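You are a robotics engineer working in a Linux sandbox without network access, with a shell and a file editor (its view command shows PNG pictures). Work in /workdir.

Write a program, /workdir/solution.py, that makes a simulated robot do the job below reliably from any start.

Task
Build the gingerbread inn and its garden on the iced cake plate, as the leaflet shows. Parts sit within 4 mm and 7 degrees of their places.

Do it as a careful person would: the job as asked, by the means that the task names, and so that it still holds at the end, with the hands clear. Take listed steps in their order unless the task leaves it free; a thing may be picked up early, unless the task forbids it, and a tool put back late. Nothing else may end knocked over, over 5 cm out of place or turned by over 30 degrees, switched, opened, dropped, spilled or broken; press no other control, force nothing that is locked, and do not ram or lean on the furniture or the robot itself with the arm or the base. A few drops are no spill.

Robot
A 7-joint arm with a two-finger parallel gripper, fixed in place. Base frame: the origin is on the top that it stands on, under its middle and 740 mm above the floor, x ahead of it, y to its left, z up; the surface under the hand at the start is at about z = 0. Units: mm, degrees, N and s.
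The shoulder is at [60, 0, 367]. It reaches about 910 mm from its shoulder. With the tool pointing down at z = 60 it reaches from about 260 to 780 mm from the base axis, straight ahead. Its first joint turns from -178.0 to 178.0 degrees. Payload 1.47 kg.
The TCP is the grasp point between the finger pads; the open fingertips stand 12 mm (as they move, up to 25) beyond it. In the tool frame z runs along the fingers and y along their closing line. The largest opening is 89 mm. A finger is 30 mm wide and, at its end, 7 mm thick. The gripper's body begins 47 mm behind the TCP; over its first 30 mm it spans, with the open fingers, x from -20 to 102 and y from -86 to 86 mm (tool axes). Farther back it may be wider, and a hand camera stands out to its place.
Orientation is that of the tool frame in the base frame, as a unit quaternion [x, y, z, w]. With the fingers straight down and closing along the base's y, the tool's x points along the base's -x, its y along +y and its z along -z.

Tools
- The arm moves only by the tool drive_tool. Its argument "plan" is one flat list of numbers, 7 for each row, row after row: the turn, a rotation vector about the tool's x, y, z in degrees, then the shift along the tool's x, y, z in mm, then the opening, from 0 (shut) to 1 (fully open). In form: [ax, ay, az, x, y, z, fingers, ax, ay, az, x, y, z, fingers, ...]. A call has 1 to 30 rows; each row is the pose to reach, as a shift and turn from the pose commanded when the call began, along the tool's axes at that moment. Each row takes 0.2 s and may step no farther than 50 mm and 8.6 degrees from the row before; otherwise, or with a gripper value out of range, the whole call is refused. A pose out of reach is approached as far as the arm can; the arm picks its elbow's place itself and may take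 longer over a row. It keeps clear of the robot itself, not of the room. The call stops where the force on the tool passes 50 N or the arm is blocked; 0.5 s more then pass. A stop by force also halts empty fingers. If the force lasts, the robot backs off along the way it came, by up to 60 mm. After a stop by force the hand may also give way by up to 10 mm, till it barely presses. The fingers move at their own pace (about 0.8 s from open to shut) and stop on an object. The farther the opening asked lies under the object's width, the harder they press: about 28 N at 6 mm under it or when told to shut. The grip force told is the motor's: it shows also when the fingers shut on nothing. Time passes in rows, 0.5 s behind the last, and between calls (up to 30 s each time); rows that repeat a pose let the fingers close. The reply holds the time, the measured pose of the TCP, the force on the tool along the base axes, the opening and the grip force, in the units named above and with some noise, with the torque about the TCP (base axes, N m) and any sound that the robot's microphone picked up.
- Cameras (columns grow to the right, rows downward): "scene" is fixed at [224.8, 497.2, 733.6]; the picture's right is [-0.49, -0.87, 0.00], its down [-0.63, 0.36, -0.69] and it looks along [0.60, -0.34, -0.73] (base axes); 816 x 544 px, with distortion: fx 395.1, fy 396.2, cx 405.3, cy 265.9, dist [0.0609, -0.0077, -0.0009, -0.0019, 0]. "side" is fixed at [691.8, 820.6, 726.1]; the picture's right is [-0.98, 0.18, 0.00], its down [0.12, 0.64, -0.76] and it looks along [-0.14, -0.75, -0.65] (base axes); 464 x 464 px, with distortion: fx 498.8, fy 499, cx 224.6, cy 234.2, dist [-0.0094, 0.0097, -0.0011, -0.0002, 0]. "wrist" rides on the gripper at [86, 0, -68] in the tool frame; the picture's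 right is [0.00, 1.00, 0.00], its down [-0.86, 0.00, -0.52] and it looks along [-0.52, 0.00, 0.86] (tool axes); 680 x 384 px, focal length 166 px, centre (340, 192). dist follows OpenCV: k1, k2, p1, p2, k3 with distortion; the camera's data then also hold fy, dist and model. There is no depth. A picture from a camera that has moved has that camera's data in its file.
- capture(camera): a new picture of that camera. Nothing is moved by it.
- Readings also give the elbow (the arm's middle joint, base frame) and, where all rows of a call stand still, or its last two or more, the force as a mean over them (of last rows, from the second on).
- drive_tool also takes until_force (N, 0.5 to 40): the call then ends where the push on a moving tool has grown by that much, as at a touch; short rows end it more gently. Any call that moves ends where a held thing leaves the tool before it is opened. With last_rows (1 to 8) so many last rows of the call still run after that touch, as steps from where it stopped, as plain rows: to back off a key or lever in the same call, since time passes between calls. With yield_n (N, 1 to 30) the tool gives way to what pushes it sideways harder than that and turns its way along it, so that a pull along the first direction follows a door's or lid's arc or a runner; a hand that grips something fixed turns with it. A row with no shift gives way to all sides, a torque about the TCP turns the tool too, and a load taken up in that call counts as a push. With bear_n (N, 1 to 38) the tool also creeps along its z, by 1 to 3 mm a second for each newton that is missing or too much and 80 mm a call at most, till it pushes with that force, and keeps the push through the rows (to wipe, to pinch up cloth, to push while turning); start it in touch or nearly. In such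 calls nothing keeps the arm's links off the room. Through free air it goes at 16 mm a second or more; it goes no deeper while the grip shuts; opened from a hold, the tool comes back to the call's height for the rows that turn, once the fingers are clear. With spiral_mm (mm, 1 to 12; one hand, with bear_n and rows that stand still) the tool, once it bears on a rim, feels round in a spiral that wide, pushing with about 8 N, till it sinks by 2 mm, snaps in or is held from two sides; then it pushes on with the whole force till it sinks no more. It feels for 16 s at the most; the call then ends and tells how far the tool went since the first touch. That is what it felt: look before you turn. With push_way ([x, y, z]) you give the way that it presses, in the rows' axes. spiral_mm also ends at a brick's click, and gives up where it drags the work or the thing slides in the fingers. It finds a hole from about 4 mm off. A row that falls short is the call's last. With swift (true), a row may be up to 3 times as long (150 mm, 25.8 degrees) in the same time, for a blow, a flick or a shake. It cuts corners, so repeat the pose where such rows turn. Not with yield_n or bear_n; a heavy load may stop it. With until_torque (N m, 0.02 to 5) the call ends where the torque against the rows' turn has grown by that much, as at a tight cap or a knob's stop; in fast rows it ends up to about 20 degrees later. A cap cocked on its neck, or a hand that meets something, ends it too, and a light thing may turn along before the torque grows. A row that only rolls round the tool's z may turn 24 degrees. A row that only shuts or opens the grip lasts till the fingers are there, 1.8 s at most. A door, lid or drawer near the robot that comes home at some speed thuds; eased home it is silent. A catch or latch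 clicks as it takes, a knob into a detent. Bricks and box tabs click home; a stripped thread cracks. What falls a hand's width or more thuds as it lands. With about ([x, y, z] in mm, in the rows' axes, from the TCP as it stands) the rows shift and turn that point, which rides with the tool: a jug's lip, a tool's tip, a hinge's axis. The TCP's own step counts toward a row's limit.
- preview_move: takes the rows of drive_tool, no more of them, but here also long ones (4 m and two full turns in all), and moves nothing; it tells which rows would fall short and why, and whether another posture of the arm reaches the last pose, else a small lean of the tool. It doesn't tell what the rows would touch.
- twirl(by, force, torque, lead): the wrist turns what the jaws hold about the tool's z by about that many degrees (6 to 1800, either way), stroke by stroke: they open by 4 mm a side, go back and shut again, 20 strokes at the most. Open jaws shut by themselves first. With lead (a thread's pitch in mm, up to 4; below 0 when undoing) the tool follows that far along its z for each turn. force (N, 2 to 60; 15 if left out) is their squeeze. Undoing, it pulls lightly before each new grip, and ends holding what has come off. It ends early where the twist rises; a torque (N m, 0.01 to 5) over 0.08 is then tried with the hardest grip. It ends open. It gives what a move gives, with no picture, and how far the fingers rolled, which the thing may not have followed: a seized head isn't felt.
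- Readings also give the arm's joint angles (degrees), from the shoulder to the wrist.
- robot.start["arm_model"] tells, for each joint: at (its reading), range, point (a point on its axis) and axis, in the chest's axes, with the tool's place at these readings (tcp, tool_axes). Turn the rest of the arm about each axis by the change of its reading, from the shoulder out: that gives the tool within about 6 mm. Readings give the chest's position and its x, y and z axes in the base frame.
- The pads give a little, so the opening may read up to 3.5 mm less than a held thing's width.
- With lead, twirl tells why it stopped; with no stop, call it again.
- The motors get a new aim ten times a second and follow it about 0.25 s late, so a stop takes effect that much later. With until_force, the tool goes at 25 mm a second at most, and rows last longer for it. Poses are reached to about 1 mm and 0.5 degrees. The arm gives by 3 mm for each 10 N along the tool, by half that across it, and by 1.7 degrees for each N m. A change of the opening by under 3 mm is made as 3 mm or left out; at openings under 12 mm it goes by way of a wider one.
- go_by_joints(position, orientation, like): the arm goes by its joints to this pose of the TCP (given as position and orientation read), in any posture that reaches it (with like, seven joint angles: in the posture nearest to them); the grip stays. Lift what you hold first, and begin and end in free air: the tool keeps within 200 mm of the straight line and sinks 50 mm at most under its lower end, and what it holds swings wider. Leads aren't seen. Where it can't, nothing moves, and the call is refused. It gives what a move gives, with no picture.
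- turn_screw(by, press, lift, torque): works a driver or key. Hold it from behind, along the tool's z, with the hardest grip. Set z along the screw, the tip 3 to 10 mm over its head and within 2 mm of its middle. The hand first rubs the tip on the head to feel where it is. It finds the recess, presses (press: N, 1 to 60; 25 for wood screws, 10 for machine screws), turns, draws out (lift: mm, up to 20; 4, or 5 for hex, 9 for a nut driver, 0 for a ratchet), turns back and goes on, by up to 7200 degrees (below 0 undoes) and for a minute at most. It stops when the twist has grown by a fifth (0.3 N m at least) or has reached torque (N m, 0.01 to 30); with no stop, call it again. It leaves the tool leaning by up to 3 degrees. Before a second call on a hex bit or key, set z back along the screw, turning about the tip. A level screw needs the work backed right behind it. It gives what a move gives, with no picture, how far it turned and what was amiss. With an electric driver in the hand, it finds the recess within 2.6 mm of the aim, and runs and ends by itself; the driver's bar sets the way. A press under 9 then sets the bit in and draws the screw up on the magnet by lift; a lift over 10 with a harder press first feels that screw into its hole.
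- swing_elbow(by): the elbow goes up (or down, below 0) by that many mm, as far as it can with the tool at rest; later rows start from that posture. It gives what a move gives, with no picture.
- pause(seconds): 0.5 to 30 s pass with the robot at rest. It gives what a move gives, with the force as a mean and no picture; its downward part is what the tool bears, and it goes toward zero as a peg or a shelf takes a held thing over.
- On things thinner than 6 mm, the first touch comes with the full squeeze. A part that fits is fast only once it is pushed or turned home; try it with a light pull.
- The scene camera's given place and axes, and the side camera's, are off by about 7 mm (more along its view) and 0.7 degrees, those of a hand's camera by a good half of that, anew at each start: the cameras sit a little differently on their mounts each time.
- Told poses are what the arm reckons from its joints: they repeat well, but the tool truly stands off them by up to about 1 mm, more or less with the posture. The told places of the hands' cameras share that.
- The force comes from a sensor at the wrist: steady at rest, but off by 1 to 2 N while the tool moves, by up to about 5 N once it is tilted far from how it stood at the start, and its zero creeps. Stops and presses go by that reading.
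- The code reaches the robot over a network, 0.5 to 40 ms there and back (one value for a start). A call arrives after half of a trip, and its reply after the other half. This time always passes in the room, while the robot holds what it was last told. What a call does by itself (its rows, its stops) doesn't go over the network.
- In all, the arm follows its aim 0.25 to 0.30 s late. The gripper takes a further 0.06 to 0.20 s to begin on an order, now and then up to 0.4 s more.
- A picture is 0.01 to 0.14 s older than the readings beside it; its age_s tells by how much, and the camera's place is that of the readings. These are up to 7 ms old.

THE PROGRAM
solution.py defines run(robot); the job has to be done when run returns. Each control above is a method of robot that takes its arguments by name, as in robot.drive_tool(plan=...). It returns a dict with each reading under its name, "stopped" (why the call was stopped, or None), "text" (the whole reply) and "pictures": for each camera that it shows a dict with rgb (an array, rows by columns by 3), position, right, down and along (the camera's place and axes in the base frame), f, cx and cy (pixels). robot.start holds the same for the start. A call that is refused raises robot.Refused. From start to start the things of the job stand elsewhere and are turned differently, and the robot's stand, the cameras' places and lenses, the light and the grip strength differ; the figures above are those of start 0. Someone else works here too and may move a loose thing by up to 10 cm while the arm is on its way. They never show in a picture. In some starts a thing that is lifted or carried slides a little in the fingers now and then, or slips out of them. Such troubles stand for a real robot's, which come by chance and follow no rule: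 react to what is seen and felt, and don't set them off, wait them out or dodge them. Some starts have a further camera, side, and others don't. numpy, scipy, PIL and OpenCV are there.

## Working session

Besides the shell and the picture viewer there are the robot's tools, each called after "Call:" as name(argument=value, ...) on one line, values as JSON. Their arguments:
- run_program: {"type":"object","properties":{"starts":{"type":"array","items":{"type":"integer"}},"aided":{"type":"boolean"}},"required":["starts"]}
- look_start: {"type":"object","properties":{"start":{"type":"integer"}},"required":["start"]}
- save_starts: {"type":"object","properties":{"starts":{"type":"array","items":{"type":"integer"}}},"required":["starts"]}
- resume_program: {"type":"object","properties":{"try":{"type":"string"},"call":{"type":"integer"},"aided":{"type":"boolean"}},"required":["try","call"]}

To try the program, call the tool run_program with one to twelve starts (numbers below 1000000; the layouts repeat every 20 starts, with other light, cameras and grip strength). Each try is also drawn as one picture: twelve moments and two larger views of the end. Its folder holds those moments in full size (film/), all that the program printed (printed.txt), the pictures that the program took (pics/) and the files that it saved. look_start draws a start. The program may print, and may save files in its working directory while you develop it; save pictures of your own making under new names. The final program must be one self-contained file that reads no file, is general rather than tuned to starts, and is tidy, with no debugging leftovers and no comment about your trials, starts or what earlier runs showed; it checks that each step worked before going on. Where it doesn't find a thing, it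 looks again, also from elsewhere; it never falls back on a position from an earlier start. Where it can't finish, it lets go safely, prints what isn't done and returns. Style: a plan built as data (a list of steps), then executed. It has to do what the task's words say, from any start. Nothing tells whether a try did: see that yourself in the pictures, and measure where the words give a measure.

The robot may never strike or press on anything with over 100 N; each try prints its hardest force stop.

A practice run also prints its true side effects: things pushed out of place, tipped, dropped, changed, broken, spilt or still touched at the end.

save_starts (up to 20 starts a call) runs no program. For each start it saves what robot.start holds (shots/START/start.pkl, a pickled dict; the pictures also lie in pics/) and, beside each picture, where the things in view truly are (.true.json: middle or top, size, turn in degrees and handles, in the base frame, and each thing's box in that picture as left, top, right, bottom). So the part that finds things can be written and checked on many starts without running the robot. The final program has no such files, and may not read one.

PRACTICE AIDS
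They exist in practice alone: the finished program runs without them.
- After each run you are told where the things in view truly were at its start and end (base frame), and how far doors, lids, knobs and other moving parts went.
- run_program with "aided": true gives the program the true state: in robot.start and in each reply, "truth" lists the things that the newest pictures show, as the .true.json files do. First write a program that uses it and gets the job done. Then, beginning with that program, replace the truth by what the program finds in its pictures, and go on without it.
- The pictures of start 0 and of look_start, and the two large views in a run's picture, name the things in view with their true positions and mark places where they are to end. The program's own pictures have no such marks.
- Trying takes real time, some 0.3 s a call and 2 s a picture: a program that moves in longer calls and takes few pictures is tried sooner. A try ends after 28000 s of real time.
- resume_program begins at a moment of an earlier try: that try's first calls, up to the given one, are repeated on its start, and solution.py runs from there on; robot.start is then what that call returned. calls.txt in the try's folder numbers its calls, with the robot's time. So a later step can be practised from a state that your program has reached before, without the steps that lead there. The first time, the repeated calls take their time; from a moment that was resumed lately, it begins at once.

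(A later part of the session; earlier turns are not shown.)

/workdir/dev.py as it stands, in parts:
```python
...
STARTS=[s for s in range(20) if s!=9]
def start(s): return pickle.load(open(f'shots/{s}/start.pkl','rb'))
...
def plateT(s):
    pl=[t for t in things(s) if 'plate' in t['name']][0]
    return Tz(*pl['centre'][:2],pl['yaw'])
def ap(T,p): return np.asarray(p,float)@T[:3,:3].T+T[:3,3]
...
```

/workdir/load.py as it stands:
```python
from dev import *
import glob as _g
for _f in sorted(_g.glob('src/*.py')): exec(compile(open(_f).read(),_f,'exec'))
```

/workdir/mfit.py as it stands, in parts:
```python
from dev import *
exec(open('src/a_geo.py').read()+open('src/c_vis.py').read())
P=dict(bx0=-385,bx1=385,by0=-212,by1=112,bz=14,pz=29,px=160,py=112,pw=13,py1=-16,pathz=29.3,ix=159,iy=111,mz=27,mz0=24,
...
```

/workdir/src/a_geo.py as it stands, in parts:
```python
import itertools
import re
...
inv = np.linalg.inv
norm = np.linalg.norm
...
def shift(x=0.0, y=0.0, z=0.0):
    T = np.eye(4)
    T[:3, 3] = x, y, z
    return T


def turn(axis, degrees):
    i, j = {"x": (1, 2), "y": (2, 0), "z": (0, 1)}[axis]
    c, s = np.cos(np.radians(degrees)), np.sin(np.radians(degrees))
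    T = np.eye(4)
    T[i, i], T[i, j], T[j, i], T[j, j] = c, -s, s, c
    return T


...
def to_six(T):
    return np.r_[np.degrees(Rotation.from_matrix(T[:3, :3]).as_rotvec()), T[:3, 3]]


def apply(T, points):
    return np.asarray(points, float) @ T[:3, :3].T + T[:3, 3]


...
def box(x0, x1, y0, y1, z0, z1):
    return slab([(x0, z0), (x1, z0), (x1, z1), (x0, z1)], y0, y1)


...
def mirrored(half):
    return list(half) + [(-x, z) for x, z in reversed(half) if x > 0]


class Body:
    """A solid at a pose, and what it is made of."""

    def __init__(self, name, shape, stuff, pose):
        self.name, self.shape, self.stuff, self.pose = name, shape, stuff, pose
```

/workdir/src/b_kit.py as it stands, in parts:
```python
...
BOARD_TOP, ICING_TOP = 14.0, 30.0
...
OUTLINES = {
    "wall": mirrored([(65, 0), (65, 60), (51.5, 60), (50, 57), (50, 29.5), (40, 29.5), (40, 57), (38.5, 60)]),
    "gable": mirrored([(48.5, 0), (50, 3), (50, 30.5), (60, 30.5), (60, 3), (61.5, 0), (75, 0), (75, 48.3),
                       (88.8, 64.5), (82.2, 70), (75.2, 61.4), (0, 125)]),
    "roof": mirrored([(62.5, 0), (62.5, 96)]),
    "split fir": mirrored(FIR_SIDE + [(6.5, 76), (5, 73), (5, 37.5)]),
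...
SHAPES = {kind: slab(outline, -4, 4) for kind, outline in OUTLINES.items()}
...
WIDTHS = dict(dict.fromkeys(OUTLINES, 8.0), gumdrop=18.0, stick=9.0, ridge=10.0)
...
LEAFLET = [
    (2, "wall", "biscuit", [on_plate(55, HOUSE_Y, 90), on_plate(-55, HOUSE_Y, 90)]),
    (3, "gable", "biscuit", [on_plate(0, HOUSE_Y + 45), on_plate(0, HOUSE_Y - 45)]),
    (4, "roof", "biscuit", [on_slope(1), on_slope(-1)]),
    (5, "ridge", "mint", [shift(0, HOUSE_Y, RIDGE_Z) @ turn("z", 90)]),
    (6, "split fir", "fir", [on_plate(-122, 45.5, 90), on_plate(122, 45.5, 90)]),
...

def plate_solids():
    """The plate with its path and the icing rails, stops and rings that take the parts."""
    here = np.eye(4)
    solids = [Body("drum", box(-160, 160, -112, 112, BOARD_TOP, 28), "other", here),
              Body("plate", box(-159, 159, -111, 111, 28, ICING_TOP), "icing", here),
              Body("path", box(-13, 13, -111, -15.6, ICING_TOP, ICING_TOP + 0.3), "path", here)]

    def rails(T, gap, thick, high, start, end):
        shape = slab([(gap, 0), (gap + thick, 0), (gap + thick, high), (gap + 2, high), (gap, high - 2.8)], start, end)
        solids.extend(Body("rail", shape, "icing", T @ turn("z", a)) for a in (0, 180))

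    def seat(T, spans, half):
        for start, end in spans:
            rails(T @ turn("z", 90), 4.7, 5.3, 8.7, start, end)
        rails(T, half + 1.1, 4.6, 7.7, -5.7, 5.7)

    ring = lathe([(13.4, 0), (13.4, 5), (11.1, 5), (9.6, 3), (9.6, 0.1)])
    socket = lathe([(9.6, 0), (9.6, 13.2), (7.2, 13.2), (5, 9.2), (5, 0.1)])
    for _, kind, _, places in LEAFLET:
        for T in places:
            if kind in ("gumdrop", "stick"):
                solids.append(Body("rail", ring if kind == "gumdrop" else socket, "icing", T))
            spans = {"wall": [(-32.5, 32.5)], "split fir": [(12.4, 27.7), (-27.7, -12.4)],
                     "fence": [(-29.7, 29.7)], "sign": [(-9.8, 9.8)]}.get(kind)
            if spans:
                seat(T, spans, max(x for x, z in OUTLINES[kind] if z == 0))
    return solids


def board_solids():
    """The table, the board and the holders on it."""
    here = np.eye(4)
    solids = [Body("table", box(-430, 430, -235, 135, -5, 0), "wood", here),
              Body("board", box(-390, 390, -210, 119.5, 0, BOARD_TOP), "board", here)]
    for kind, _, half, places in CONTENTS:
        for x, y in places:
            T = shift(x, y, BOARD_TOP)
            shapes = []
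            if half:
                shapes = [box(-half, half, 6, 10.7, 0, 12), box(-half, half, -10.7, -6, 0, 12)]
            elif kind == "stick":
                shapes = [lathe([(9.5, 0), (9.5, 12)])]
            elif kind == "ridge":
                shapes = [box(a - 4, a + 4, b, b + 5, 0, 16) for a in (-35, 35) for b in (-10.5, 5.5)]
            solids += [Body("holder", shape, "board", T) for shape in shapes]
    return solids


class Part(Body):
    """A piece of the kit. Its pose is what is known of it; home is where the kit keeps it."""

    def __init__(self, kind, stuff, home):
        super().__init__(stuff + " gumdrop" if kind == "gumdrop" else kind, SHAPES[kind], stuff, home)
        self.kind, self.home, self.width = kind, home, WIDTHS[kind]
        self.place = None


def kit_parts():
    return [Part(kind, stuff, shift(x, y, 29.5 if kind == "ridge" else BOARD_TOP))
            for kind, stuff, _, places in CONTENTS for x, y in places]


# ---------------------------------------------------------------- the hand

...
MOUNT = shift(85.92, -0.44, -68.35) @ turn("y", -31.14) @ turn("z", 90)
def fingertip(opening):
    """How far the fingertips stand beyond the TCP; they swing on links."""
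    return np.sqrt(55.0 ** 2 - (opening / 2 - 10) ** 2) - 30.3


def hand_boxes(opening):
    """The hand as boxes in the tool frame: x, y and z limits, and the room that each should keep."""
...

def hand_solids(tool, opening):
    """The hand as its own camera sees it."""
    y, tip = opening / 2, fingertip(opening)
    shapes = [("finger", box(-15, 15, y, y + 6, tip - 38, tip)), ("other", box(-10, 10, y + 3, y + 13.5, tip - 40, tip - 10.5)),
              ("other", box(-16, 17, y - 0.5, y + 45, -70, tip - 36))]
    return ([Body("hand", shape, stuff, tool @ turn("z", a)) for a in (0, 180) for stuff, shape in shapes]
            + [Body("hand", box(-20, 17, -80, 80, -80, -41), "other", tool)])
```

View /workdir/v/a.png

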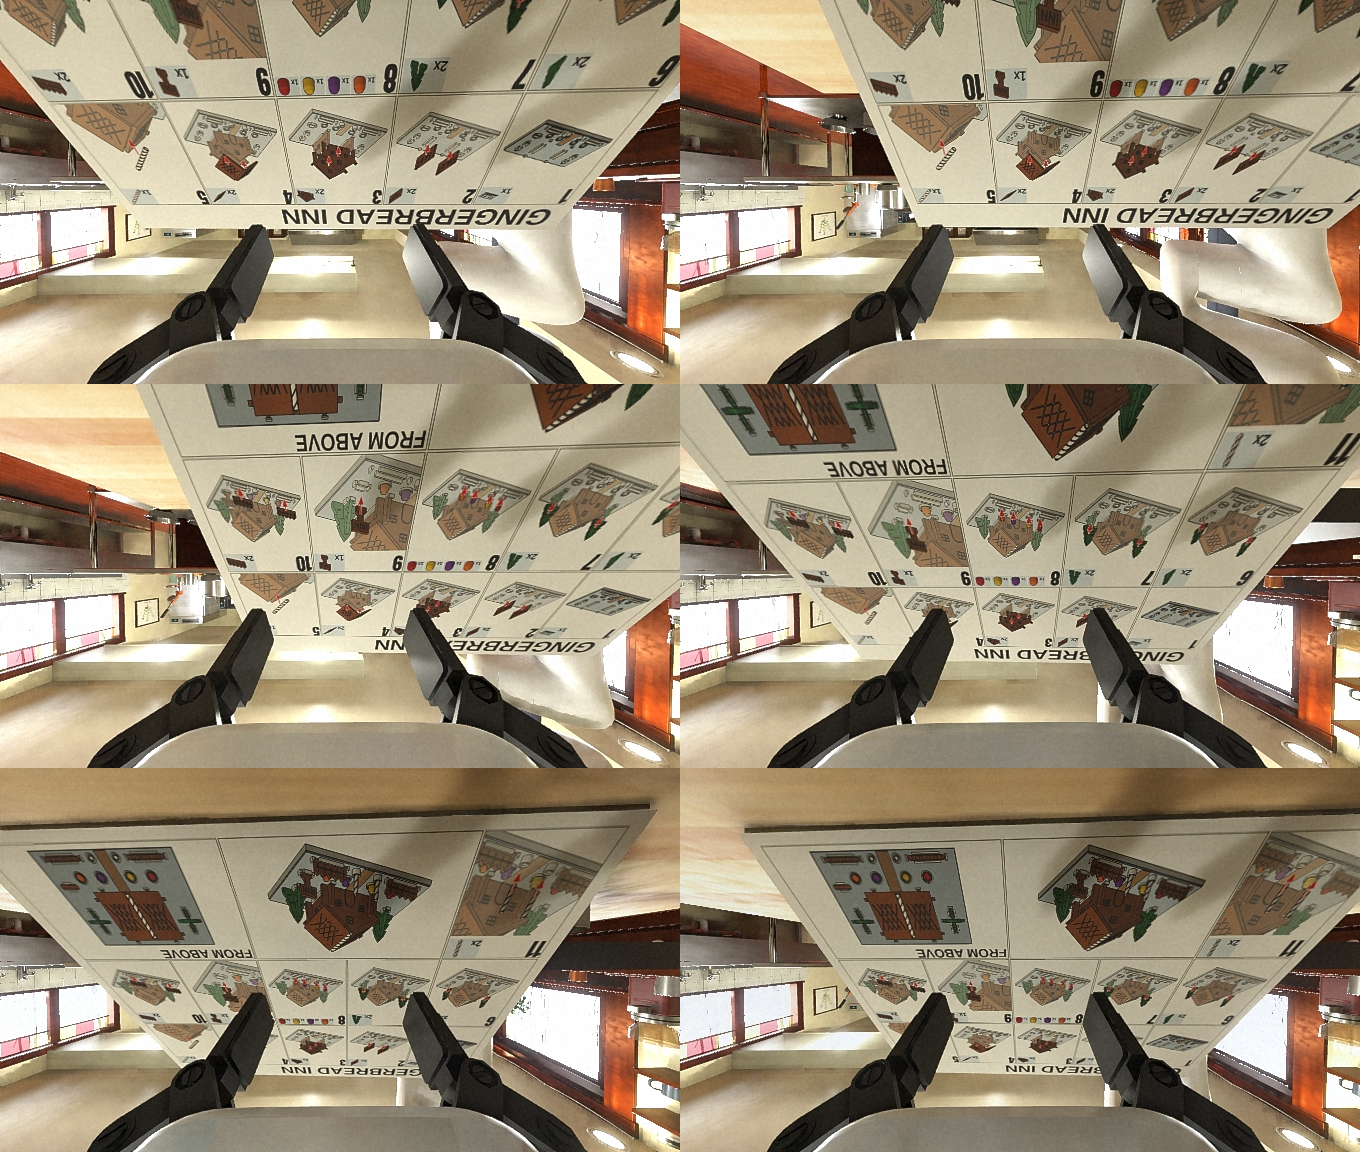

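View /workdir/v/b.png

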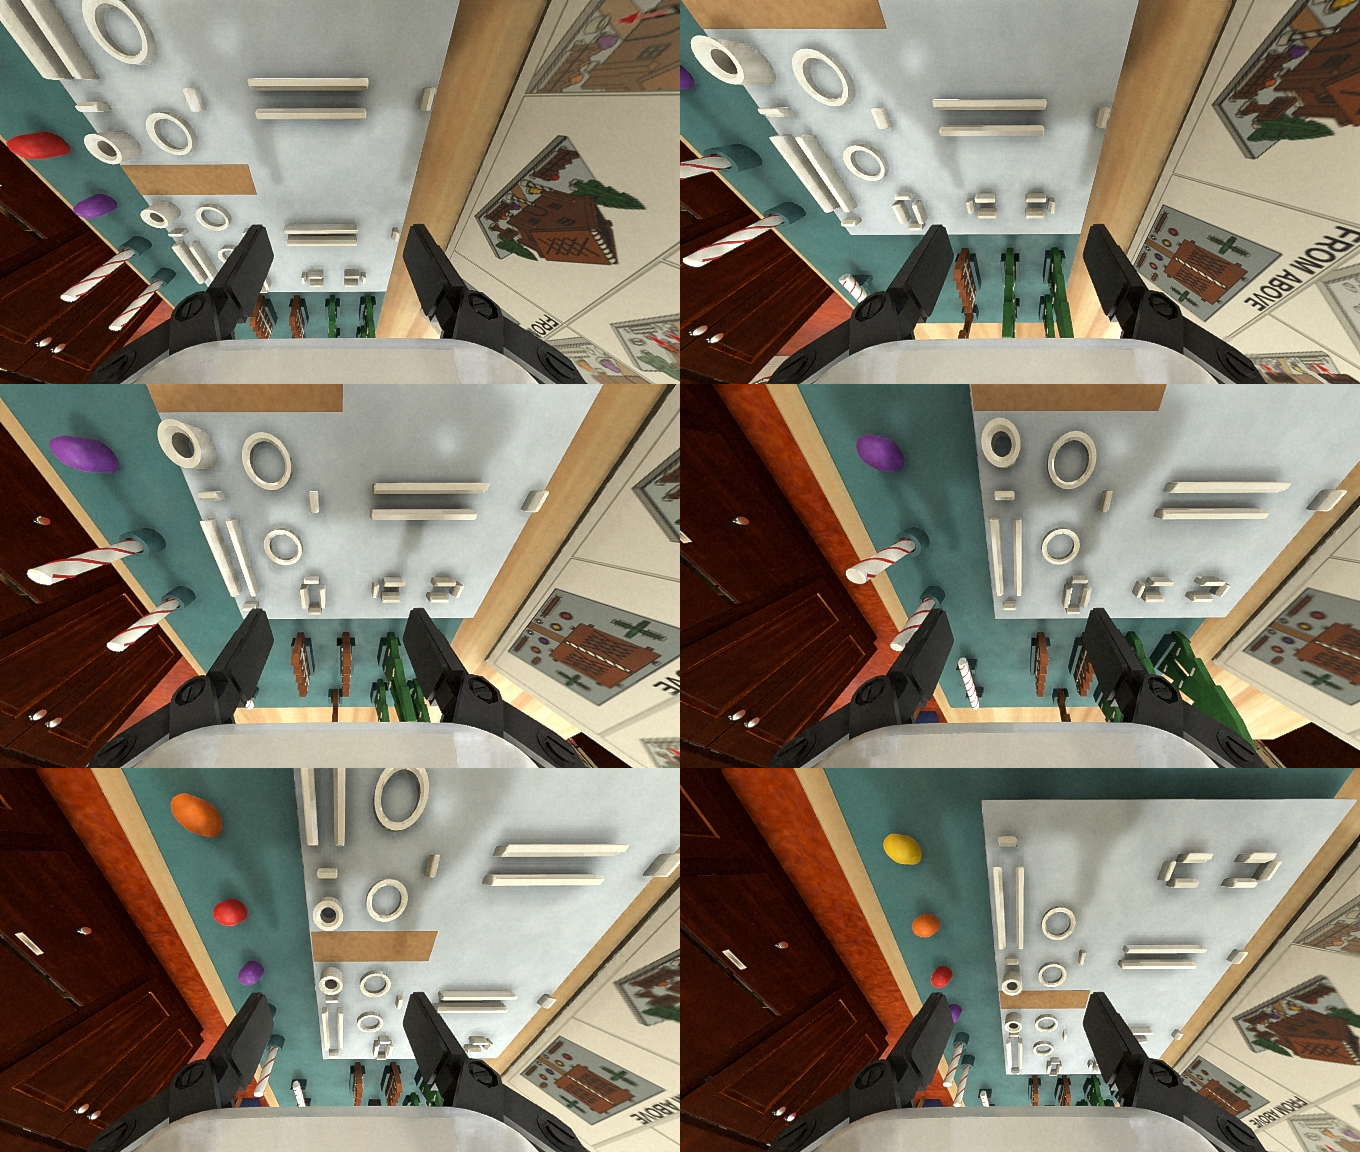

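```bash
cd /workdir && cp -r src src_old && python3 - <<'E'
import re
s=open('src/a_geo.py').read()
i=s.index('class Body:')
s=s[:i]+'''class Frame:
    """A pose that may ride on another one."""

    def __init__(self, local, parent=None):
        self.local, self.parent = local, parent

    @property
    def pose(self):
        return self.local if self.parent is None else self.parent.pose @ self.local

    def put(self, pose, parent):
        self.local, self.parent = inv(parent.pose) @ pose, parent


class Body(Frame):
    """A solid at a pose, and what it is made of."""

    def __init__(self, name, shape, stuff, parent, local=np.eye(4)):
        super().__init__(local, parent)
        self.name, self.shape, self.stuff = name, shape, stuff
'''
open('src/a_geo.py','w').write(s)
s=open('src/b_kit.py').read()
s=s.replace('''def plate_solids():''','''def plate_solids(plate):''').replace('''    here = np.eye(4)
    solids = [Body("drum", box(-160, 160, -112, 112, BOARD_TOP, 28), "other", here),
              Body("plate", box(-159, 159, -111, 111, 28, ICING_TOP), "icing", here),
              Body("path", box(-13, 13, -111, -15.6, ICING_TOP, ICING_TOP + 0.3), "path", here)]
''','''    solids = [Body("drum", box(-160, 160, -112, 112, BOARD_TOP, 28), "other", plate),
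              Body("plate", box(-159, 159, -111, 111, 28, ICING_TOP), "icing", plate),
              Body("path", box(-13, 13, -111, -15.6, ICING_TOP, ICING_TOP + 0.3), "path", plate)]
''').replace('Body("rail", shape, "icing", T @','Body("rail", shape, "icing", plate, T @').replace('socket, "icing", T)','socket, "icing", plate, T)')
s=s.replace('def board_solids():','def board_solids(board):').replace('''    here = np.eye(4)
    solids = [Body("table", box(-430, 430, -235, 135, -5, 0), "wood", here),
              Body("board", box(-390, 390, -210, 119.5, 0, BOARD_TOP), "board", here)]''','''    solids = [Body("table", box(-430, 430, -235, 135, -5, 0), "wood", board),
              Body("board", box(-390, 390, -210, 119.5, 0, BOARD_TOP), "board", board)]''').replace('"board", T) for shape','"board", board, T) for shape')
i=s.index('class Part(Body)');j=s.index('# ---------------------------------------------------------------- the hand')
s=s[:i]+'''class Part(Body):
    """A piece of the kit. It rides on the board, the hand or the plate; home is where the kit keeps it."""

    def __init__(self, kind, stuff, board, home):
        super().__init__(stuff + " gumdrop" if kind == "gumdrop" else kind, SHAPES[kind], stuff, board, home)
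        self.kind, self.home, self.width = kind, home, WIDTHS[kind]


def kit_parts(board):
    return [Part(kind, stuff, board, shift(x, y, 29.5 if kind == "ridge" else BOARD_TOP))
            for kind, stuff, _, places in CONTENTS for x, y in places]


'''+s[j:]
s=s.replace('def hand_solids(tool, opening):','def hand_solids(hand, opening):').replace('stuff, tool @ turn("z", a))','stuff, hand, turn("z", a))').replace('"other", tool)]','"other", hand)]')
open('src/b_kit.py','w').write(s)
E
python3 - <<'E'
from dev import *
import sys
exec(open('/workdir/src/a_geo.py').read());exec(open('/workdir/src/b_kit.py').read())
for s in STARTS:
    st=start(s);T=shift(*st['position']);T[:3,:3]=Rot.from_quat(st['orientation']).as_matrix()
    c=st['pictures']['wrist'];C=shift(*c['position']);C[:3,:3]=np.array([c['right'],c['down'],c['along']]).T
    print(s,st['position'],st['orientation'],to_six(inv(MOUNT)@inv(T)@C),c['f'],c['rgb'].shape,{k:v['rgb'].shape[:2] for k,v in st['pictures'].items()},ap(inv(plateT(s)),[0,0,0])[:2],ap(inv(plateT(s)),st['position']))
print(c.keys(),c['position'],c['right'])
E
```

```text
0 [457.9, -69.5, 360.9] [-0.001, 1.0, 0.0, 0.0] [ 0.01 -0.07  0.04  0.11  0.21  0.07] 165.7 (384, 680, 3) {'scene': (544, 816), 'wrist': (384, 680), 'side': (464, 464)} [364.87 425.68] [ -8.06 151.04 360.9 ]
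1 [-86.7, 367.9, 363.3] [0.0, 1.0, 0.0, 0.0] [-0.02 -0.01 -0.05 -0.16  0.35  0.04] 165.7 (384, 680, 3) {'scene': (544, 816), 'wrist': (384, 680), 'side': (464, 464)} [-409.57  293.42] [-34.63 341.19 363.3 ]
2 [186.3, 398.7, 259.8] [0.0, 1.0, 0.0, 0.0] [-0.07 -0.02  0.03 -0.06  0.16 -0.43] 165.7 (384, 680, 3) {'scene': (544, 816), 'wrist': (384, 680), 'side': (464, 464)} [-343.66  366.05] [ 51.72 172.82 259.8 ]
3 [182.8, -306.2, 346.1] [0.001, 1.0, 0.001, 0.0] [-0.07 -0.05  0.07 -0.1  -0.04 -0.08] 165.7 (384, 680, 3) {'scene': (544, 816), 'wrist': (384, 680), 'side': (464, 464)} [-325.  348.] [-142.2   41.8  346.1]
4 [377.6, -367.5, 308.7] [0.0, 1.0, 0.0, 0.0] [0.08 0.06 0.08 0.14 0.03 0.19] 165.7 (384, 680, 3) {'scene': (544, 816), 'wrist': (384, 680), 'side': (464, 464)} [-457.5   255.15] [-37.93 -63.6  308.7 ]
5 [424.9, -183.6, 306.0] [-0.001, 1.0, 0.0, 0.0] [ 0.    0.05  0.04  0.21 -0.13 -0.14] 165.7 (384, 680, 3) {'scene': (544, 816), 'wrist': (384, 680), 'side': (464, 464)} [389.55 436.52] [-53.96 304.05 306.  ]
6 [433.1, 313.1, 317.2] [-0.001, 1.0, 0.0, 0.001] [ 0.06 -0.05  0.02  0.01 -0.03 -0.04] 165.7 (384, 680, 3) {'scene': (544, 816), 'wrist': (384, 680), 'side': (464, 464)} [-418.64  314.73] [114.39 276.19 317.2 ]
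7 [241.5, 283.7, 319.5] [0.0, 1.0, 0.0, 0.0] [ 0.02 -0.02 -0.02 -0.06 -0.23  0.04] 165.7 (384, 680, 3) {'scene': (544, 816), 'wrist': (384, 680), 'side': (464, 464)} [-368.01  354.92] [  4.42 365.28 319.5 ]
8 [342.2, -293.7, 286.5] [-0.003, 1.0, -0.003, -0.001] [ 0.05  0.02  0.13  0.05 -0.18  0.27] 165.7 (384, 680, 3) {'scene': (544, 816), 'wrist': (384, 680), 'side': (464, 464)} [-270.59  417.7 ] [ 61.15 112.23 286.5 ]
10 [411.5, 321.5, 285.5] [-0.001, 1.0, 0.0, 0.0] [ 0.02 -0.03  0.06 -0.19 -0.25  0.26] 165.7 (384, 680, 3) {'scene': (544, 816), 'wrist': (384, 680), 'side': (464, 464)} [416.91 361.93] [ 326.23 -152.34  285.5 ]
11 [17.6, 442.2, 334.4] [0.0, 1.0, 0.0, 0.0] [-0.06 -0.03 -0.03 -0.06  0.16  0.16] 165.7 (384, 680, 3) {'scene': (544, 816), 'wrist': (384, 680), 'side': (464, 464)} [-329.79  394.8 ] [110.88 354.08 334.4 ]
12 [485.4, 223.1, 254.4] [0.0, 1.0, 0.0, 0.0] [-0.01 -0.02  0.04 -0.06 -0.13 -0.14] 165.7 (384, 680, 3) {'scene': (544, 816), 'wrist': (384, 680), 'side': (464, 464)} [422.43 366.21] [ 194.  -116.7  254.4]
13 [230.2, -285.0, 300.8] [0.001, 1.0, 0.0, 0.0] [ 0.06  0.08  0.02 -0.13 -0.08 -0.22] 165.7 (384, 680, 3) {'scene': (544, 816), 'wrist': (384, 680), 'side': (464, 464)} [-323.05  403.69] [-118.56   99.71  300.8 ]
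14 [241.3, -344.0, 292.7] [0.0, 1.0, 0.0, 0.0] [-0.02  0.1  -0.17 -0.26 -0.15  0.09] 165.7 (384, 680, 3) {'scene': (544, 816), 'wrist': (384, 680), 'side': (464, 464)} [-345.95  365.15] [-92.8   29.78 292.7 ]
15 [154.2, -353.2, 313.0] [0.002, 1.0, 0.0, 0.001] [ 0.13  0.01 -0.07  0.1   0.15  0.06] 165.7 (384, 680, 3) {'scene': (544, 816), 'wrist': (384, 680), 'side': (464, 464)} [-314.94  408.24] [-173.16   49.87  313.  ]
16 [454.6, 88.6, 312.6] [0.0, 1.0, 0.001, 0.001] [-0.04 -0.05 -0.09  0.08  0.03 -0.13] 165.7 (384, 680, 3) {'scene': (544, 816), 'wrist': (384, 680), 'side': (464, 464)} [390.18 438.21] [ 92.65  83.26 312.6 ]
17 [454.9, 84.3, 299.4] [0.0, 1.0, 0.001, 0.0] [ 0.01 -0.07  0.02 -0.02  0.08  0.1 ] 165.7 (384, 680, 3) {'scene': (544, 816), 'wrist': (384, 680), 'side': (464, 464)} [-367.83  369.26] [-259.84  -80.61  299.4 ]
18 [437.3, -151.3, 358.8] [-0.001, 1.0, 0.0, 0.0] [-0.16  0.01  0.12  0.11  0.04 -0.03] 165.7 (384, 680, 3) {'scene': (544, 816), 'wrist': (384, 680), 'side': (464, 464)} [-405.65  367.14] [ 28.94 208.23 358.8 ]
19 [357.9, -175.4, 293.8] [0.001, 1.0, 0.001, 0.001] [ 0.03 -0.09  0.01  0.2   0.06  0.01] 165.7 (384, 680, 3) {'scene': (544, 816), 'wrist': (384, 680), 'side': (464, 464)} [374.74 449.38] [  7.56 294.34 293.8 ]
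dict_keys(['position', 'right', 'down', 'along', 'f', 'cx', 'cy', 'age_s', 'rgb']) [ 271.9 -175.6  362. ] [0. 1. 0.]
```

```bash
cd /workdir && cat > src/d_plan.py <<'E'


# ---------------------------------------------------------------- reach, room and grips

ARM_SPAN, WRIST_BACK, WRIST_SIDE = 648.8, 246.8, 76.0
DOWN = turn("y", 180)


@functools.cache
def cloud(shape):
    """Points strewn over a solid's surface."""
    step = 3.0 if np.ptp(shape.points, axis=0).max() < 200 else 8.0
    points = [np.linspace(shape.points[a], shape.points[b], 2 + int(norm(shape.points[a] - shape.points[b]) / step))
              for a, b in shape.edges[:, :2]]
    for face, n in zip(shape.faces, shape.normals):
        corners = shape.points[face]
        u = np.cross(n, np.eye(3)[np.argmin(abs(n))])
        axes = np.array([u, np.cross(n, u)]) / norm(u)
        flat = (corners - corners[0]) @ axes.T / step
        low = np.floor(flat.min(0))
        if np.ptp(flat, axis=0).min() > 2.5:
            mask = np.zeros((np.ceil(flat.max(0)) - low + 1).astype(int)[::-1], np.uint8)
            cv2.fillPoly(mask, [np.rint((flat - low) * 16).astype(np.int32)], 1, cv2.LINE_8, 4)
            inner = np.argwhere(cv2.erode(mask, np.ones((3, 3)), borderValue=0))[:, ::-1]
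            points.append(corners[0] + (inner + low) * step @ axes)
    return thinned(np.vstack(points), 1.5)


def thinned(points, step):
    return points[np.unique(np.rint(points / step), axis=0, return_index=True)[1]]


def clouds(bodies):
    return np.vstack([apply(b.pose, cloud(b.shape)) for b in bodies if b.name != "table"])


def room_left(tool, boxes, points, most=8.0):
    """By how much boxes in the tool frame keep more than their due room from the points (below 0: too near)."""
    p = apply(inv(tool), points).astype(np.float32)
    for box_ in boxes:
        gaps = np.maximum(box_[0:6:2] - p, p - box_[1:6:2])
        widest = np.maximum(np.maximum(gaps[:, 0], gaps[:, 1]), gaps[:, 2])
        close = widest < most + box_[6]
        if close.any():
            most = min(most, (norm(np.maximum(gaps[close], 0), axis=1) + np.minimum(widest[close], 0)).min() - box_[6])
        if most < 0:
            break
    return most


def nearby(points, tool, radius=330.0):
    return points[norm(points - tool[:3, 3], axis=1) < radius]


class Reach:
    """What the arm can reach, in the work frame. Poses may come in stacks."""

    def __init__(self, shoulder):
        self.shoulder = np.asarray(shoulder, float)

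    def outward(self, position, axis):
        """The way from the shoulder to the wrist: its part along the tool's axis and its part across."""
        way = position - WRIST_BACK * axis - self.shoulder
        along = (way * axis).sum(-1)
        return along, way - along[..., None] * axis

    def stretch_left(self, tool):
        along, across = self.outward(tool[..., :3, 3], tool[..., :3, 2])
        return ARM_SPAN - np.hypot(along, norm(across, axis=-1) - WRIST_SIDE)

    def spare(self, tool):
        across = self.outward(tool[..., :3, 3], tool[..., :3, 2])[1]
        radius = norm((tool[..., :3, 3] - self.shoulder)[..., :2], axis=-1)
        return np.minimum(self.stretch_left(tool), np.minimum(norm(across, axis=-1) - 120, radius - 150))

    def roll(self, tool):
        """The last joint's angle with the elbow up: 0 where the camera is on the far side."""
        across = self.outward(tool[..., :3, 3], tool[..., :3, 2])[1]
        return np.degrees(np.arctan2(-(across * tool[..., :3, 1]).sum(-1), (across * tool[..., :3, 0]).sum(-1)))

    def posed(self, position, axis, roll):
        across = self.outward(position, axis)[1]
        T = shift(*position)
        x = across / norm(across)
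        T[:3, :3] = np.c_[x, np.cross(axis, x), axis]
        return T @ turn("z", roll)

    def between(self, A, B, share):
        """A pose on the straight way from A to B that never takes the last joint through its limit."""
        axis = (1 - share) * A[:3, 2] + share * B[:3, 2]
        return self.posed((1 - share) * A[:3, 3] + share * B[:3, 3], axis / norm(axis),
                          (1 - share) * self.roll(A) + share * self.roll(B))

    def within(self, tool, spare=6.0):
        """The pose drawn in toward the shoulder, or pushed out, as far as the arm needs."""
        way = (tool[:3, 3] - self.shoulder) * (1, 1, 0)
        for _ in range(150):
            if self.spare(tool) >= spare:
                break
            tool = shift(*(-2 if self.stretch_left(tool) < spare else 2) * way / norm(way)) @ tool
        return tool

    def strain(self, tools):
        """A cost for a row of poses near the arm's limits; infinite beyond them."""
        spare, roll = self.spare(tools).min(0), abs(self.roll(tools)).max(0)
        cost = np.maximum(0, 30 - spare) ** 2 / 40 + np.maximum(0, roll - 115) ** 2 / 100
        return np.where((spare < 4) | (roll > 155), np.inf, cost)


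def silhouette(kind):
    """The part as the finger pads meet it: points 1.5 mm apart in its x and z."""
    outline = OUTLINES.get(kind) or {"gumdrop": mirrored([(9, 0), (9, 12)]), "stick": mirrored([(4.5, 0), (4.5, 60)]),
                                     "ridge": mirrored([(57, -1.5), (57, 1.5)])}[kind]
    outline = np.array(outline, np.float32)
    grid = np.array([(x, z) for x in np.arange(-89.25, 90, 1.5) for z in np.arange(-0.75, 125, 1.5)])
    return grid[[cv2.pointPolygonTest(outline, (float(x), float(z)), False) > 0 for x, z in grid]]


def grip_at(kind, x, z, lean, flip):
    """The tool in the part's frame, with the middle of the fingertips at x, z."""
    return shift(x, 0, z) @ turn("y", lean) @ turn("z", 180 * flip) @ DOWN @ shift(0, 0, -fingertip(WIDTHS[kind]))


@functools.cache
def grips(kind):
    """Ways to hold a part by its faces: their costs and the tool's poses in the part's frame."""
    flesh = silhouette(kind)
    middle, half, top = flesh.mean(0), flesh[:, 0].max(), flesh[:, 1].max()
    enough = {"gumdrop": 60, "stick": 150, "ridge": 80, "split fir": 330, "pointed fir": 150, "sign": 450}.get(kind, 480)
    xs = {"gumdrop": np.arange(-9, 10, 3), "stick": np.arange(-9, 10, 3), "pointed fir": np.arange(-24, 25, 3)}
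    zs = {"gumdrop": np.arange(6.5, 14, 1.0), "ridge": np.arange(-4, 4, 1.0), "pointed fir": np.arange(53.5, 85, 1.5)}
    xs, zs = xs.get(kind, np.arange(-60, 61, 6)), zs.get(kind, np.arange(top - 36, top - 6, 3.0))
    costs, poses = [], []
    for lean in range(-60, 61, 6):
        s, c = np.sin(np.radians(lean)), np.cos(np.radians(lean))
        for x, z in itertools.product(xs[abs(xs) < half + 6], zs):
            across, depth = ((flesh - (x, z)) @ [[c, s], [-s, c]]).T
            touched = (abs(across) < 14.5) & (depth > 1) & (depth < 36)
            area = touched.sum() * 2.25
            if area < 0.55 * enough or (depth[abs(across) < 22] > 44).any():
                continue
            cost = (abs(lean) / 4 + (lean / 16) ** 2 + abs(flesh[touched, 0].mean() - middle[0]) / 4
                    + abs(across[touched].mean()) / 3 + 25 * max(0, 1 - area / enough) + 4 * max(0, area / enough - 1.25))
            for flip in (0,) if kind in ROUND else (0, 1):
                costs.append(cost)
                poses.append(grip_at(kind, x, z, lean, flip))
    return np.array(costs), np.array(poses)


def spins(kind):
    """Turns after which a part looks the same."""
    return np.array([turn("z", a) for a in range(0, 360, 15 if kind in ROUND else 180)])


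def raised(T, by):
    return shift(0, 0, by) @ T


def backed(T, by):
    return T @ shift(0, 0, -by)


def let_go_at(kind, place, grip, second):
    """Where a part is when the fingers open. A roof is let go with its top a little lifted, the second one
    by the finger's thickness; the long stick is let go just over its groove."""
    if kind == "roof":
        inner = -4.0 * np.sign(place[2, 1])
        return place @ shift(0, inner, 0) @ turn("x", np.sign(inner) * (9.5 if second else 2.0)) @ shift(0, -inner, 0)
    if kind == "ridge":
        tip = fingertip(WIDTHS[kind])
        lowest = (place @ grip @ [(-15, 15), (0, 0), (tip, tip), (1, 1)])[..., 2, :].min(-1)
        return place + (place[2, 3] + 2.0 - lowest)[..., None, None] * (shift(0, 0, 1) - np.eye(4))
    return place


def openings(kind):
    """The fingers' opening for going over a part, and for letting go of it."""
    return WIDTHS[kind] + 14, WIDTHS[kind] + (5 if kind == "roof" else 7)


Grip = collections.namedtuple("Grip", "cost source place tool")


def choose_grip(reach, kind, source, place, before, after, second=False):
    """The best grip that takes a part from source to place, or None. Source and place come back turned as
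    that grip needs them. before and after are the points to keep off, at the pick and at the place."""
    costs, tools = grips(kind)
    sources, places = source @ spins(kind), place @ spins(kind)
    picks = sources[:, None] @ tools
    drops = np.array([let_go_at(kind, T, tools, second) @ tools for T in places])
    picks = np.array([picks, raised(picks, 25), raised(picks, 70)])
    drops = np.array([drops, raised(drops, 25), raised(drops, 70), backed(drops, 30)])
    pick_strain, drop_strain = reach.strain(picks), reach.strain(drops)
    wide, ajar = (hand_boxes(opening) for opening in openings(kind))
    before, after = nearby(before, source, 400), nearby(after, place, 400)

    def cheapest(strains, poses, limit, boxes, points):
        chosen = (limit, None)
        for spin in np.argsort(strains):
            if strains[spin] >= chosen[0]:
                break
            room = 3.0
            for T in poses[:, spin]:
                room = room_left(T, boxes, points, room) if room >= 0 else room
            if room >= 0 and strains[spin] + 3 - room < chosen[0]:
                chosen = (strains[spin] + 3 - room, spin)
        return chosen

    best, limit = None, np.inf
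    least = costs + pick_strain.min(0) + drop_strain.min(0)
    for n in np.argsort(least):
        if least[n] >= limit - 0.5:
            break
        drop_cost, drop = cheapest(drop_strain[:, n], drops[:, :, n], limit - costs[n] - pick_strain[:, n].min(), ajar, after)
        if drop is None:
            continue
        pick_cost, pick = cheapest(pick_strain[:, n], picks[:, :, n], limit - costs[n] - drop_cost, wide, before)
        if pick is not None:
            limit = costs[n] + pick_cost + drop_cost
            best = Grip(limit, sources[pick], places[drop], tools[n])
    return best


def surroundings(base):
    """Points for where the leaflet may stand and for the robot's own stand."""
    x, z = np.meshgrid(np.arange(-330, 380, 12.0), np.arange(0, 272, 10.0))
    leaflet = np.c_[x.ravel(), 130 + 0.577 * z.ravel(), z.ravel()]
    x, y = np.meshgrid(np.arange(-120, 190, 12.0), np.arange(-150, 151, 12.0))
    return np.vstack([leaflet, apply(base, np.c_[x.ravel(), y.ravel(), np.full(x.size, 100.0)])])
E
sed -i 's/^import itertools/import collections\nimport functools\nimport itertools/' src/a_geo.py
sed -i 's/^WIDTHS = \(.*\)$/WIDTHS = \1\nROUND = ("gumdrop", "stick")/' src/b_kit.py
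cat > t.py <<'E'
from load import *
import time,sys
W=Frame(np.eye(4))
fixed=clouds(plate_solids(W)+board_solids(W));print(len(fixed))
for s in map(int,sys.argv[1:]):
    K=inv(plateT(s));reach=Reach(apply(K,[60,0,367]));env=np.vstack([fixed,surroundings(K)]);parts=kit_parts(W);print('== start',s,reach.shoulder)
    for no,kind,stuff,places in LEAFLET:
        mine=[p for p in parts if p.kind==kind and p.stuff==stuff];out=[]
        for order in itertools.permutations(places):
            t=time.time();row=[]
            for k,(p,pl) in enumerate(zip(mine,order)):
                pts=np.vstack([env,clouds([q for q in parts if q is not p])])
                g=choose_grip(reach,kind,p.pose,pl,pts,pts,k>0);p.local=pl
                if g is None: row.append('NONE');continue
                G=g.tool;T=g.source@G;U=g.place@G;tip=apply(G,[0,0,fingertip(p.width)])
                row.append(f'c{g.cost:.0f} x{tip[0]:.0f} z{tip[2]:.0f} l{np.degrees(np.arcsin(-G[0,2])):.0f} sp{reach.spare(T):.0f}/{reach.spare(U):.0f} r{reach.roll(T):.0f}/{reach.roll(U):.0f}')
            out.append(' ; '.join(row)+f' ({time.time()-t:.1f}s)')
            for p in mine:p.local=p.home
        for p,pl in zip(mine,places):p.local=pl
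        print(f'{kind:11s}',' || '.join(out),flush=True)
E
export OMP_NUM_THREADS=1 OPENBLAS_NUM_THREADS=1; time python3 t.py 16 4
```

```text
23210
== start 16 [343.55 400.45 367.  ]
wall        c41 x42 z35 l42 sp10/51 r-111/-30 ; c25 x-36 z38 l-30 sp27/272 r56/-71 (9.4s) || c68 x42 z47 l36 sp4/22 r-117/-39 ; c25 x-36 z38 l-30 sp27/199 r56/-65 (14.6s)
gable       c3 x0 z100 l-6 sp30/274 r31/45 ; c1 x0 z100 l-0 sp30/189 r26/50 (0.5s) || c3 x0 z100 l-6 sp30/207 r31/52 ; c1 x0 z100 l-0 sp30/254 r26/43 (0.1s)
roof        c10 x-6 z77 l24 sp24/139 r45/-45 ; c7 x0 z77 l12 sp23/157 r37/-13 (0.7s) || c10 x6 z77 l-24 sp24/60 r45/-21 ; c7 x0 z77 l12 sp23/101 r37/-45 (0.3s)
ridge       c2 x0 z-3 l-0 sp161/219 r84/-43 (0.9s)
split fir   c0 x0 z55 l0 sp228/139 r-108/-53 ; c0 x0 z55 l0 sp209/268 r-93/-32 (0.2s) || c0 x0 z55 l0 sp228/268 r-108/-32 ; c0 x0 z55 l0 sp209/139 r-93/-53 (0.1s)
pointed fir c7 x0 z78 l0 sp179/139 r-111/37 ; c7 x0 z78 l-0 sp157/268 r87/58 (3.9s) || c7 x0 z78 l0 sp179/268 r-111/58 ; c7 x0 z78 l0 sp157/139 r-93/37 (3.3s)
gumdrop     c5 x-3 z8 l6 sp33/202 r9/-78 (2.9s)
gumdrop     c6 x-6 z6 l-6 sp52/141 r58/-32 (4.3s)
gumdrop     c16 x-3 z6 l-12 sp17/80 r135/-36 (4.4s)
gumdrop     c3 x0 z6 l-0 sp41/93 r57/17 (1.2s)
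sign        c0 x0 z46 l0 sp275/234 r-91/-116 (0.2s)
fence       c2 x0 z14 l-0 sp244/60 r77/49 ; c2 x0 z14 l0 sp275/167 r-105/63 (0.7s) || c2 x0 z14 l0 sp244/167 r-103/63 ; c2 x0 z14 l-0 sp275/60 r75/49 (0.6s)
stick       c0 x0 z41 l-0 sp97/105 r66/23 ; c0 x0 z41 l-0 sp118/136 r70/13 (0.4s) || c0 x0 z41 l-0 sp97/136 r66/13 ; c0 x0 z41 l-0 sp118/105 r70/23 (0.3s)
== start 4 [-397.95  262.46  367.  ]
wall        c0 x0 z41 l-0 sp278/217 r105/63 ; c1 x0 z41 l-0 sp245/261 r107/57 (0.4s) || c0 x0 z41 l-0 sp278/261 r105/57 ; c1 x0 z41 l-0 sp245/217 r107/63 (0.4s)
gable       c0 x0 z100 l-0 sp100/286 r-62/-25 ; c0 x0 z100 l-0 sp56/241 r-55/-34 (0.1s) || c0 x0 z100 l-0 sp100/241 r-62/-34 ; c0 x0 z100 l-0 sp56/286 r-55/-25 (0.1s)
roof        c0 x0 z77 l-0 sp195/128 r110/24 ; c1 x0 z77 l0 sp147/73 r-67/61 (0.2s) || c0 x0 z77 l-0 sp195/73 r110/61 ; c1 x0 z77 l0 sp147/128 r-67/24 (0.2s)
ridge       c22 x0 z-4 l36 sp27/282 r-50/82 (0.9s)
split fir   c0 x0 z55 l0 sp63/201 r-19/52 ; c6 x6 z52 l-18 sp36/185 r-20/77 (0.1s) || c0 x0 z55 l0 sp63/161 r-19/-113 ; c6 x6 z52 l-18 sp36/182 r-20/66 (0.1s)
pointed fir c7 x0 z78 l-0 sp79/201 r-15/-38 ; c13 x-21 z53 l-6 sp29/206 r-14/-25 (2.1s) || c7 x0 z78 l-0 sp79/161 r-15/-23 ; c13 x-21 z53 l-6 sp29/183 r-14/-44 (2.6s)
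gumdrop     c3 x0 z6 l-0 sp182/140 r111/-3 (1.3s)
gumdrop     c6 x-6 z6 l-6 sp110/162 r86/50 (4.8s)
gumdrop     c6 x-6 z6 l-6 sp220/214 r102/45 (4.5s)
gumdrop     c3 x0 z6 l-0 sp148/274 r86/89 (1.4s)
sign        c10 x0 z43 l-24 sp27/201 r-28/-40 (0.1s)
fence       c7 x-18 z14 l0 sp26/264 r-28/-51 ; c2 x0 z14 l-0 sp32/113 r-23/-36 (1.9s) || c8 x0 z17 l-6 sp34/135 r-29/-38 ; c2 x0 z14 l-0 sp32/252 r-23/-50 (1.8s)
stick       c0 x0 z41 l-0 sp75/209 r93/91 ; c0 x0 z41 l-0 sp33/168 r96/95 (0.3s) || c0 x0 z41 l-0 sp75/168 r93/95 ; c0 x0 z41 l-0 sp33/209 r96/91 (0.3s)
real	1m13.156s
user	1m12.751s
sys	0m0.392s
```

```bash
cd /workdir && export OMP_NUM_THREADS=1 OPENBLAS_NUM_THREADS=1; (python3 t.py 0 1 2 3 5 6 7 8 10 11 12 13 14 15 17 18 19 > plan_all.txt 2>&1 &) ; python3 - <<'E'
import pickle
L=pickle.load(open('/workdir/runs/003_start8/log.pkl','rb'))
r=L[20];c=r['pictures']['wrist'];print({k:v for k,v in c.items() if k!='rgb'});print({k:v for k,v in r.items() if k not in('pictures','truth','read','cmd','P')});print({k:v for k,v in r['read'].items() if k not in('truth',)})
E
grep -n "err" runs/003_start8/printed.txt | cut -c1-150 | sed -n 20,50p
```

```text
{'position': array([ 155.6, -431.7,  164.5]), 'right': array([-0.0326,  0.9995, -0.0018]), 'down': array([0.8564, 0.0289, 0.5155]), 'along': array([ 0.5152,  0.0153, -0.8569]), 'f': 165.7, 'cx': 340.0, 'cy': 192.0, 'age_s': 0.102}
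{'stopped': None, 'text': 'taken', 'taken': '', 'name': 'plate0'}
{'stopped': None, 'text': "t: 38.4\nposition: [241.4, -428.5, 96.3]\norientation: [-0.017, 1.0, -0.001, 0.0]\ncontact_force: [0.2, 0.0, 0.1]\nmoment: [0.0, 0.02, 0.0]\ngrip_width: 88.9\ngripper_force: 0.1\njoint angles: [-58.7, 24.0, -7.9, 129.5, 6.9, 26.8, 106.1]\nelbow: [140.0, -145.9, 614.0]\njoints allow a turn about the tool's z of: [110.0, -330.0]\nchest position: [-0.0, 0.1, 367.0]\nchest axes: [[1.0, 0.0, 0.0], [0.0, 1.0, 0.0], [0.0, 0.0, 1.0]]", 't': 38.4, 'position': [241.4, -428.5, 96.3], 'orientation': [-0.017, 1.0, -0.001, 0.0], 'contact_force': [0.2, 0.0, 0.1], 'moment': [0.0, 0.02, 0.0], 'grip_width': 88.9, 'gripper_force': 0.1, 'joint angles': [-58.7, 24.0, -7.9, 129.5, 6.9, 26.8, 106.1], 'elbow': [140.0, -145.9, 614.0], "joints allow a turn about the tool's z of": [110.0, -330.0], 'chest position': [-0.0, 0.1, 367.0], 'chest axes': [[1.0, 0.0, 0.0], [0.0, 1.0, 0.0], [0.0, 0.0, 1.0]]}
20:t 32.2 at [126.03  50.33  81.6 ] err [-0.03  0.33  0.4 ] [0.   0.   0.05] F [0.1, -0.1, 0.0] w 88.9 0.0 None [-39.8, 30.0, -5.3, 122.1, 5.5, 28.1, 
21:t 33.5 at [125.58 -20.09  81.3 ] err [ 0.42 -0.09  0.7 ] [0.   0.   0.17] F [0.2, 0.0, 0.0] w 88.9 0.0 None [-44.4, 37.3, -6.2, 108.9, 6.6, 34.1, 1
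22:t 34.6 at [125.16 -89.42  81.1 ] err [0.84 0.58 0.9 ] [0.   0.   0.17] F [0.1, -0.2, 0.1] w 88.9 0.0 None [-49.8, 45.8, -5.4, 93.0, 5.9, 41.5, 120.
23:t 36.0 at [ 25.28 -89.94  81.6 ] err [0.72 0.06 0.4 ] [0.11 0.   0.17] F [0.2, -0.2, 0.1] w 88.9 0.0 None [-56.3, 38.4, -7.0, 106.9, 7.6, 35.0, 110
24:t 37.2 at [-44.55 -89.6   96.4 ] err [0.55 0.4  0.6 ] [0.11 0.   0.05] F [0.5, -0.1, 0.1] w 88.9 0.2 None [-63.0, 32.7, -6.9, 113.9, 6.7, 33.6, 103
25:t 38.4 at [-44.29 -18.97  96.3 ] err [0.29 1.03 0.7 ] [0.11 0.   0.05] F [0.2, 0.0, 0.1] w 88.9 0.1 None [-58.7, 24.0, -7.9, 129.5, 6.9, 26.8, 106.
26:t 40.2 at [100.17 -19.91 199.4 ] err [-0.17  0.09  0.6 ] [0.11 0.12 0.05] F [0.2, -0.2, 0.1] w 88.9 0.1 None [-47.5, 21.2, -5.4, 111.6, 2.5, 47.3, 
27:t 42.1 at [226.38  90.05 141.3 ] err [-0.38  0.05  0.7 ] [0.11 0.   0.05] F [0.1, 0.0, 0.1] w 88.9 0.1 None [-32.4, 28.9, -2.4, 110.7, 1.7, 40.4, 1
28:t 43.3 at [226.22  39.73 141.6 ] err [-0.22 -0.27  0.4 ] [0.11 0.   0.17] F [0.2, -0.2, 0.1] w 88.9 0.0 None [-37.3, 33.8, -1.6, 102.3, 1.2, 43.9, 
29:t 44.5 at [225.72 -20.49 141.7 ] err [ 0.28 -0.49  0.3 ] [0.11 0.   0.17] F [0.0, 0.1, 0.1] w 88.9 0.1 None [-40.8, 40.8, -2.7, 90.1, 2.3, 49.0, 13
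30:t 45.8 at [225.69 -70.22 141.6 ] err [ 0.31 -0.22  0.4 ] [0.   0.   0.17] F [0.1, 0.0, 0.0] w 88.9 0.1 None [-43.6, 48.1, -3.5, 77.4, 3.1, 54.6, 13
44:t 47.0 at [ 224.83 -163.55  113.8 ] err [ 1.17  6.45 -1.8 ] [ 0.    0.   -0.06] F [0.0, 0.0, 0.1] w 88.9 0.0 None [-50.4, 81.3, -3.7, 21.2, 3.7, 77
45:t 49.7 at [ -0.26 -99.15 248.9 ] err [0.26 0.85 1.1 ] [-0.    0.11  0.05] F [0.1, 0.0, 0.1] w 88.9 0.0 None [-60.4, 20.8, -6.0, 103.2, 2.4, 56.2, 1
46:t 52.3 at [-314.22 -138.42  181.2 ] err [0.22 1.58 0.8 ] [-0.12  0.11  0.05] F [0.0, -0.1, 0.1] w 88.9 0.0 None [-87.6, 28.3, -12.3, 104.6, 7.6, 48
47:t 53.5 at [-313.68  -88.61  181.1 ] err [-0.32  1.39  0.9 ] [-0.12  0.23 -0.06] F [0.1, -0.1, 0.2] w 88.9 0.0 None [-86.2, 20.3, -13.9, 117.1, 6.7,
48:t 54.7 at [-313.56  -33.38  180.7 ] err [-0.44  1.62  1.3 ] [-0.    0.23 -0.06] F [0.2, -0.2, 0.1] w 88.9 0.1 None [-85.0, 11.6, -15.9, 129.6, 4.7,
49:t 55.9 at [-313.53   16.15  181.5 ] err [-0.47  1.15  0.5 ] [-0.12  0.23 -0.06] F [0.2, 0.0, 0.1] w 88.9 0.0 None [-84.4, 3.5, -17.9, 139.9, 1.4, 3
50:t 57.1 at [-313.57   69.29  181.6 ] err [-0.43  1.29  0.4 ] [-0.    0.23 -0.06] F [0.1, -0.1, -0.1] w 88.9 0.1 None [-85.2, -5.7, -19.6, 150.2, -3.
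51:t 60.3 at [-98.73 -19.17 249.2 ] err [-0.83 -1.27  0.8 ] [-0.16 -0.    0.06] F [0.0, 0.0, 0.1] w 88.9 0.0 None [-64.8, 1.8, -8.8, 128.4, 0.2, 49.8,
52:t 63.5 at [-99.94 -19.42 249.1 ] err [ 0.06 -0.58  0.9 ] [0.11 0.12 0.05] F [0.0, 0.0, -0.1] w 88.9 0.0 None [-64.5, 1.9, -9.3, 128.4, 0.5, 49.8, -
53:t 65.2 at [-163.38   69.44   94.9 ] err [ 0.86 -1.44  0.34] [0.04 0.3  0.25] F [0.0, -0.1, -1.4] w 88.9 0.0 None [-58.9, 12.9, -14.2, 147.7, -33.9,
54:t 66.5 at [-164.05   15.73   94.5 ] err [ 0.37 -0.73  0.95] [ 0.39 -0.03  0.19] F [-0.1, -0.1, -1.1] w 88.9 0.0 None [-61.2, 19.6, -13.2, 137.3, -2
55:t 67.7 at [-163.69  -34.21   94.5 ] err [ 0.7  -0.79  0.82] [ 0.39 -0.03  0.19] F [-0.1, 0.0, -1.2] w 88.9 0.1 None [-63.6, 25.8, -12.1, 127.2, -25
56:t 68.9 at [-163.7   -88.84   94.6 ] err [ 0.66 -1.16  0.73] [ 0.27 -0.03  0.21] F [0.0, 0.0, -1.0] w 88.9 0.1 None [-66.1, 32.8, -10.9, 115.2, -21.
57:t 70.1 at [-164.06 -139.36   94.4 ] err [ 0.39 -0.64  1.04] [ 0.39 -0.03  0.19] F [0.1, 0.3, -1.4] w 88.9 0.1 None [-68.4, 39.8, -9.9, 102.6, -19.2
58:t 71.9 at [-275.81 -138.76  181.5 ] err [ 0.19 -1.24  0.5 ] [-0.12  0.11  0.28] F [0.2, -0.2, 0.1] w 88.9 0.1 None [-93.5, 26.7, -1.4, 106.3, 0.9, 
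59:t 73.1 at [-275.66  -88.53  181.  ] err [ 0.34 -1.47  1.  ] [-0.11 -0.    0.17] F [-0.1, -0.2, 0.0] w 88.9 0.1 None [-93.5, 18.7, -2.0, 118.8, 1.0,
60:t 74.3 at [-275.34  -33.71  180.8 ] err [ 0.66 -1.29  1.2 ] [0.   0.   0.17] F [0.0, -0.3, 0.1] w 88.9 0.1 None [-93.4, 10.1, -2.8, 131.2, 0.8, 38.
61:t 75.5 at [-275.2    16.31  181.1 ] err [ 0.8  -1.31  0.9 ] [-0.11 -0.    0.17] F [-0.1, -0.2, 0.2] w 88.9 0.2 None [-93.3, 2.1, -3.9, 141.6, 0.2, 
62:t 76.8 at [-274.75   69.33  180.8 ] err [ 1.25 -1.33  1.2 ] [-0.11 -0.    0.17] F [0.0, -0.3, 0.1] w 88.9 0.0 None [-93.3, -7.0, -5.3, 152.1, -1.2,
63:t 79.2 at [  1.03 -19.35 249.  ] err [ 1.03 -0.65  1.  ] [-0.11 -0.    0.17] F [0.1, -0.1, 0.0] w 88.9 0.0 None [-79.4, 8.2, 17.9, 121.0, -3.3, 51.
```

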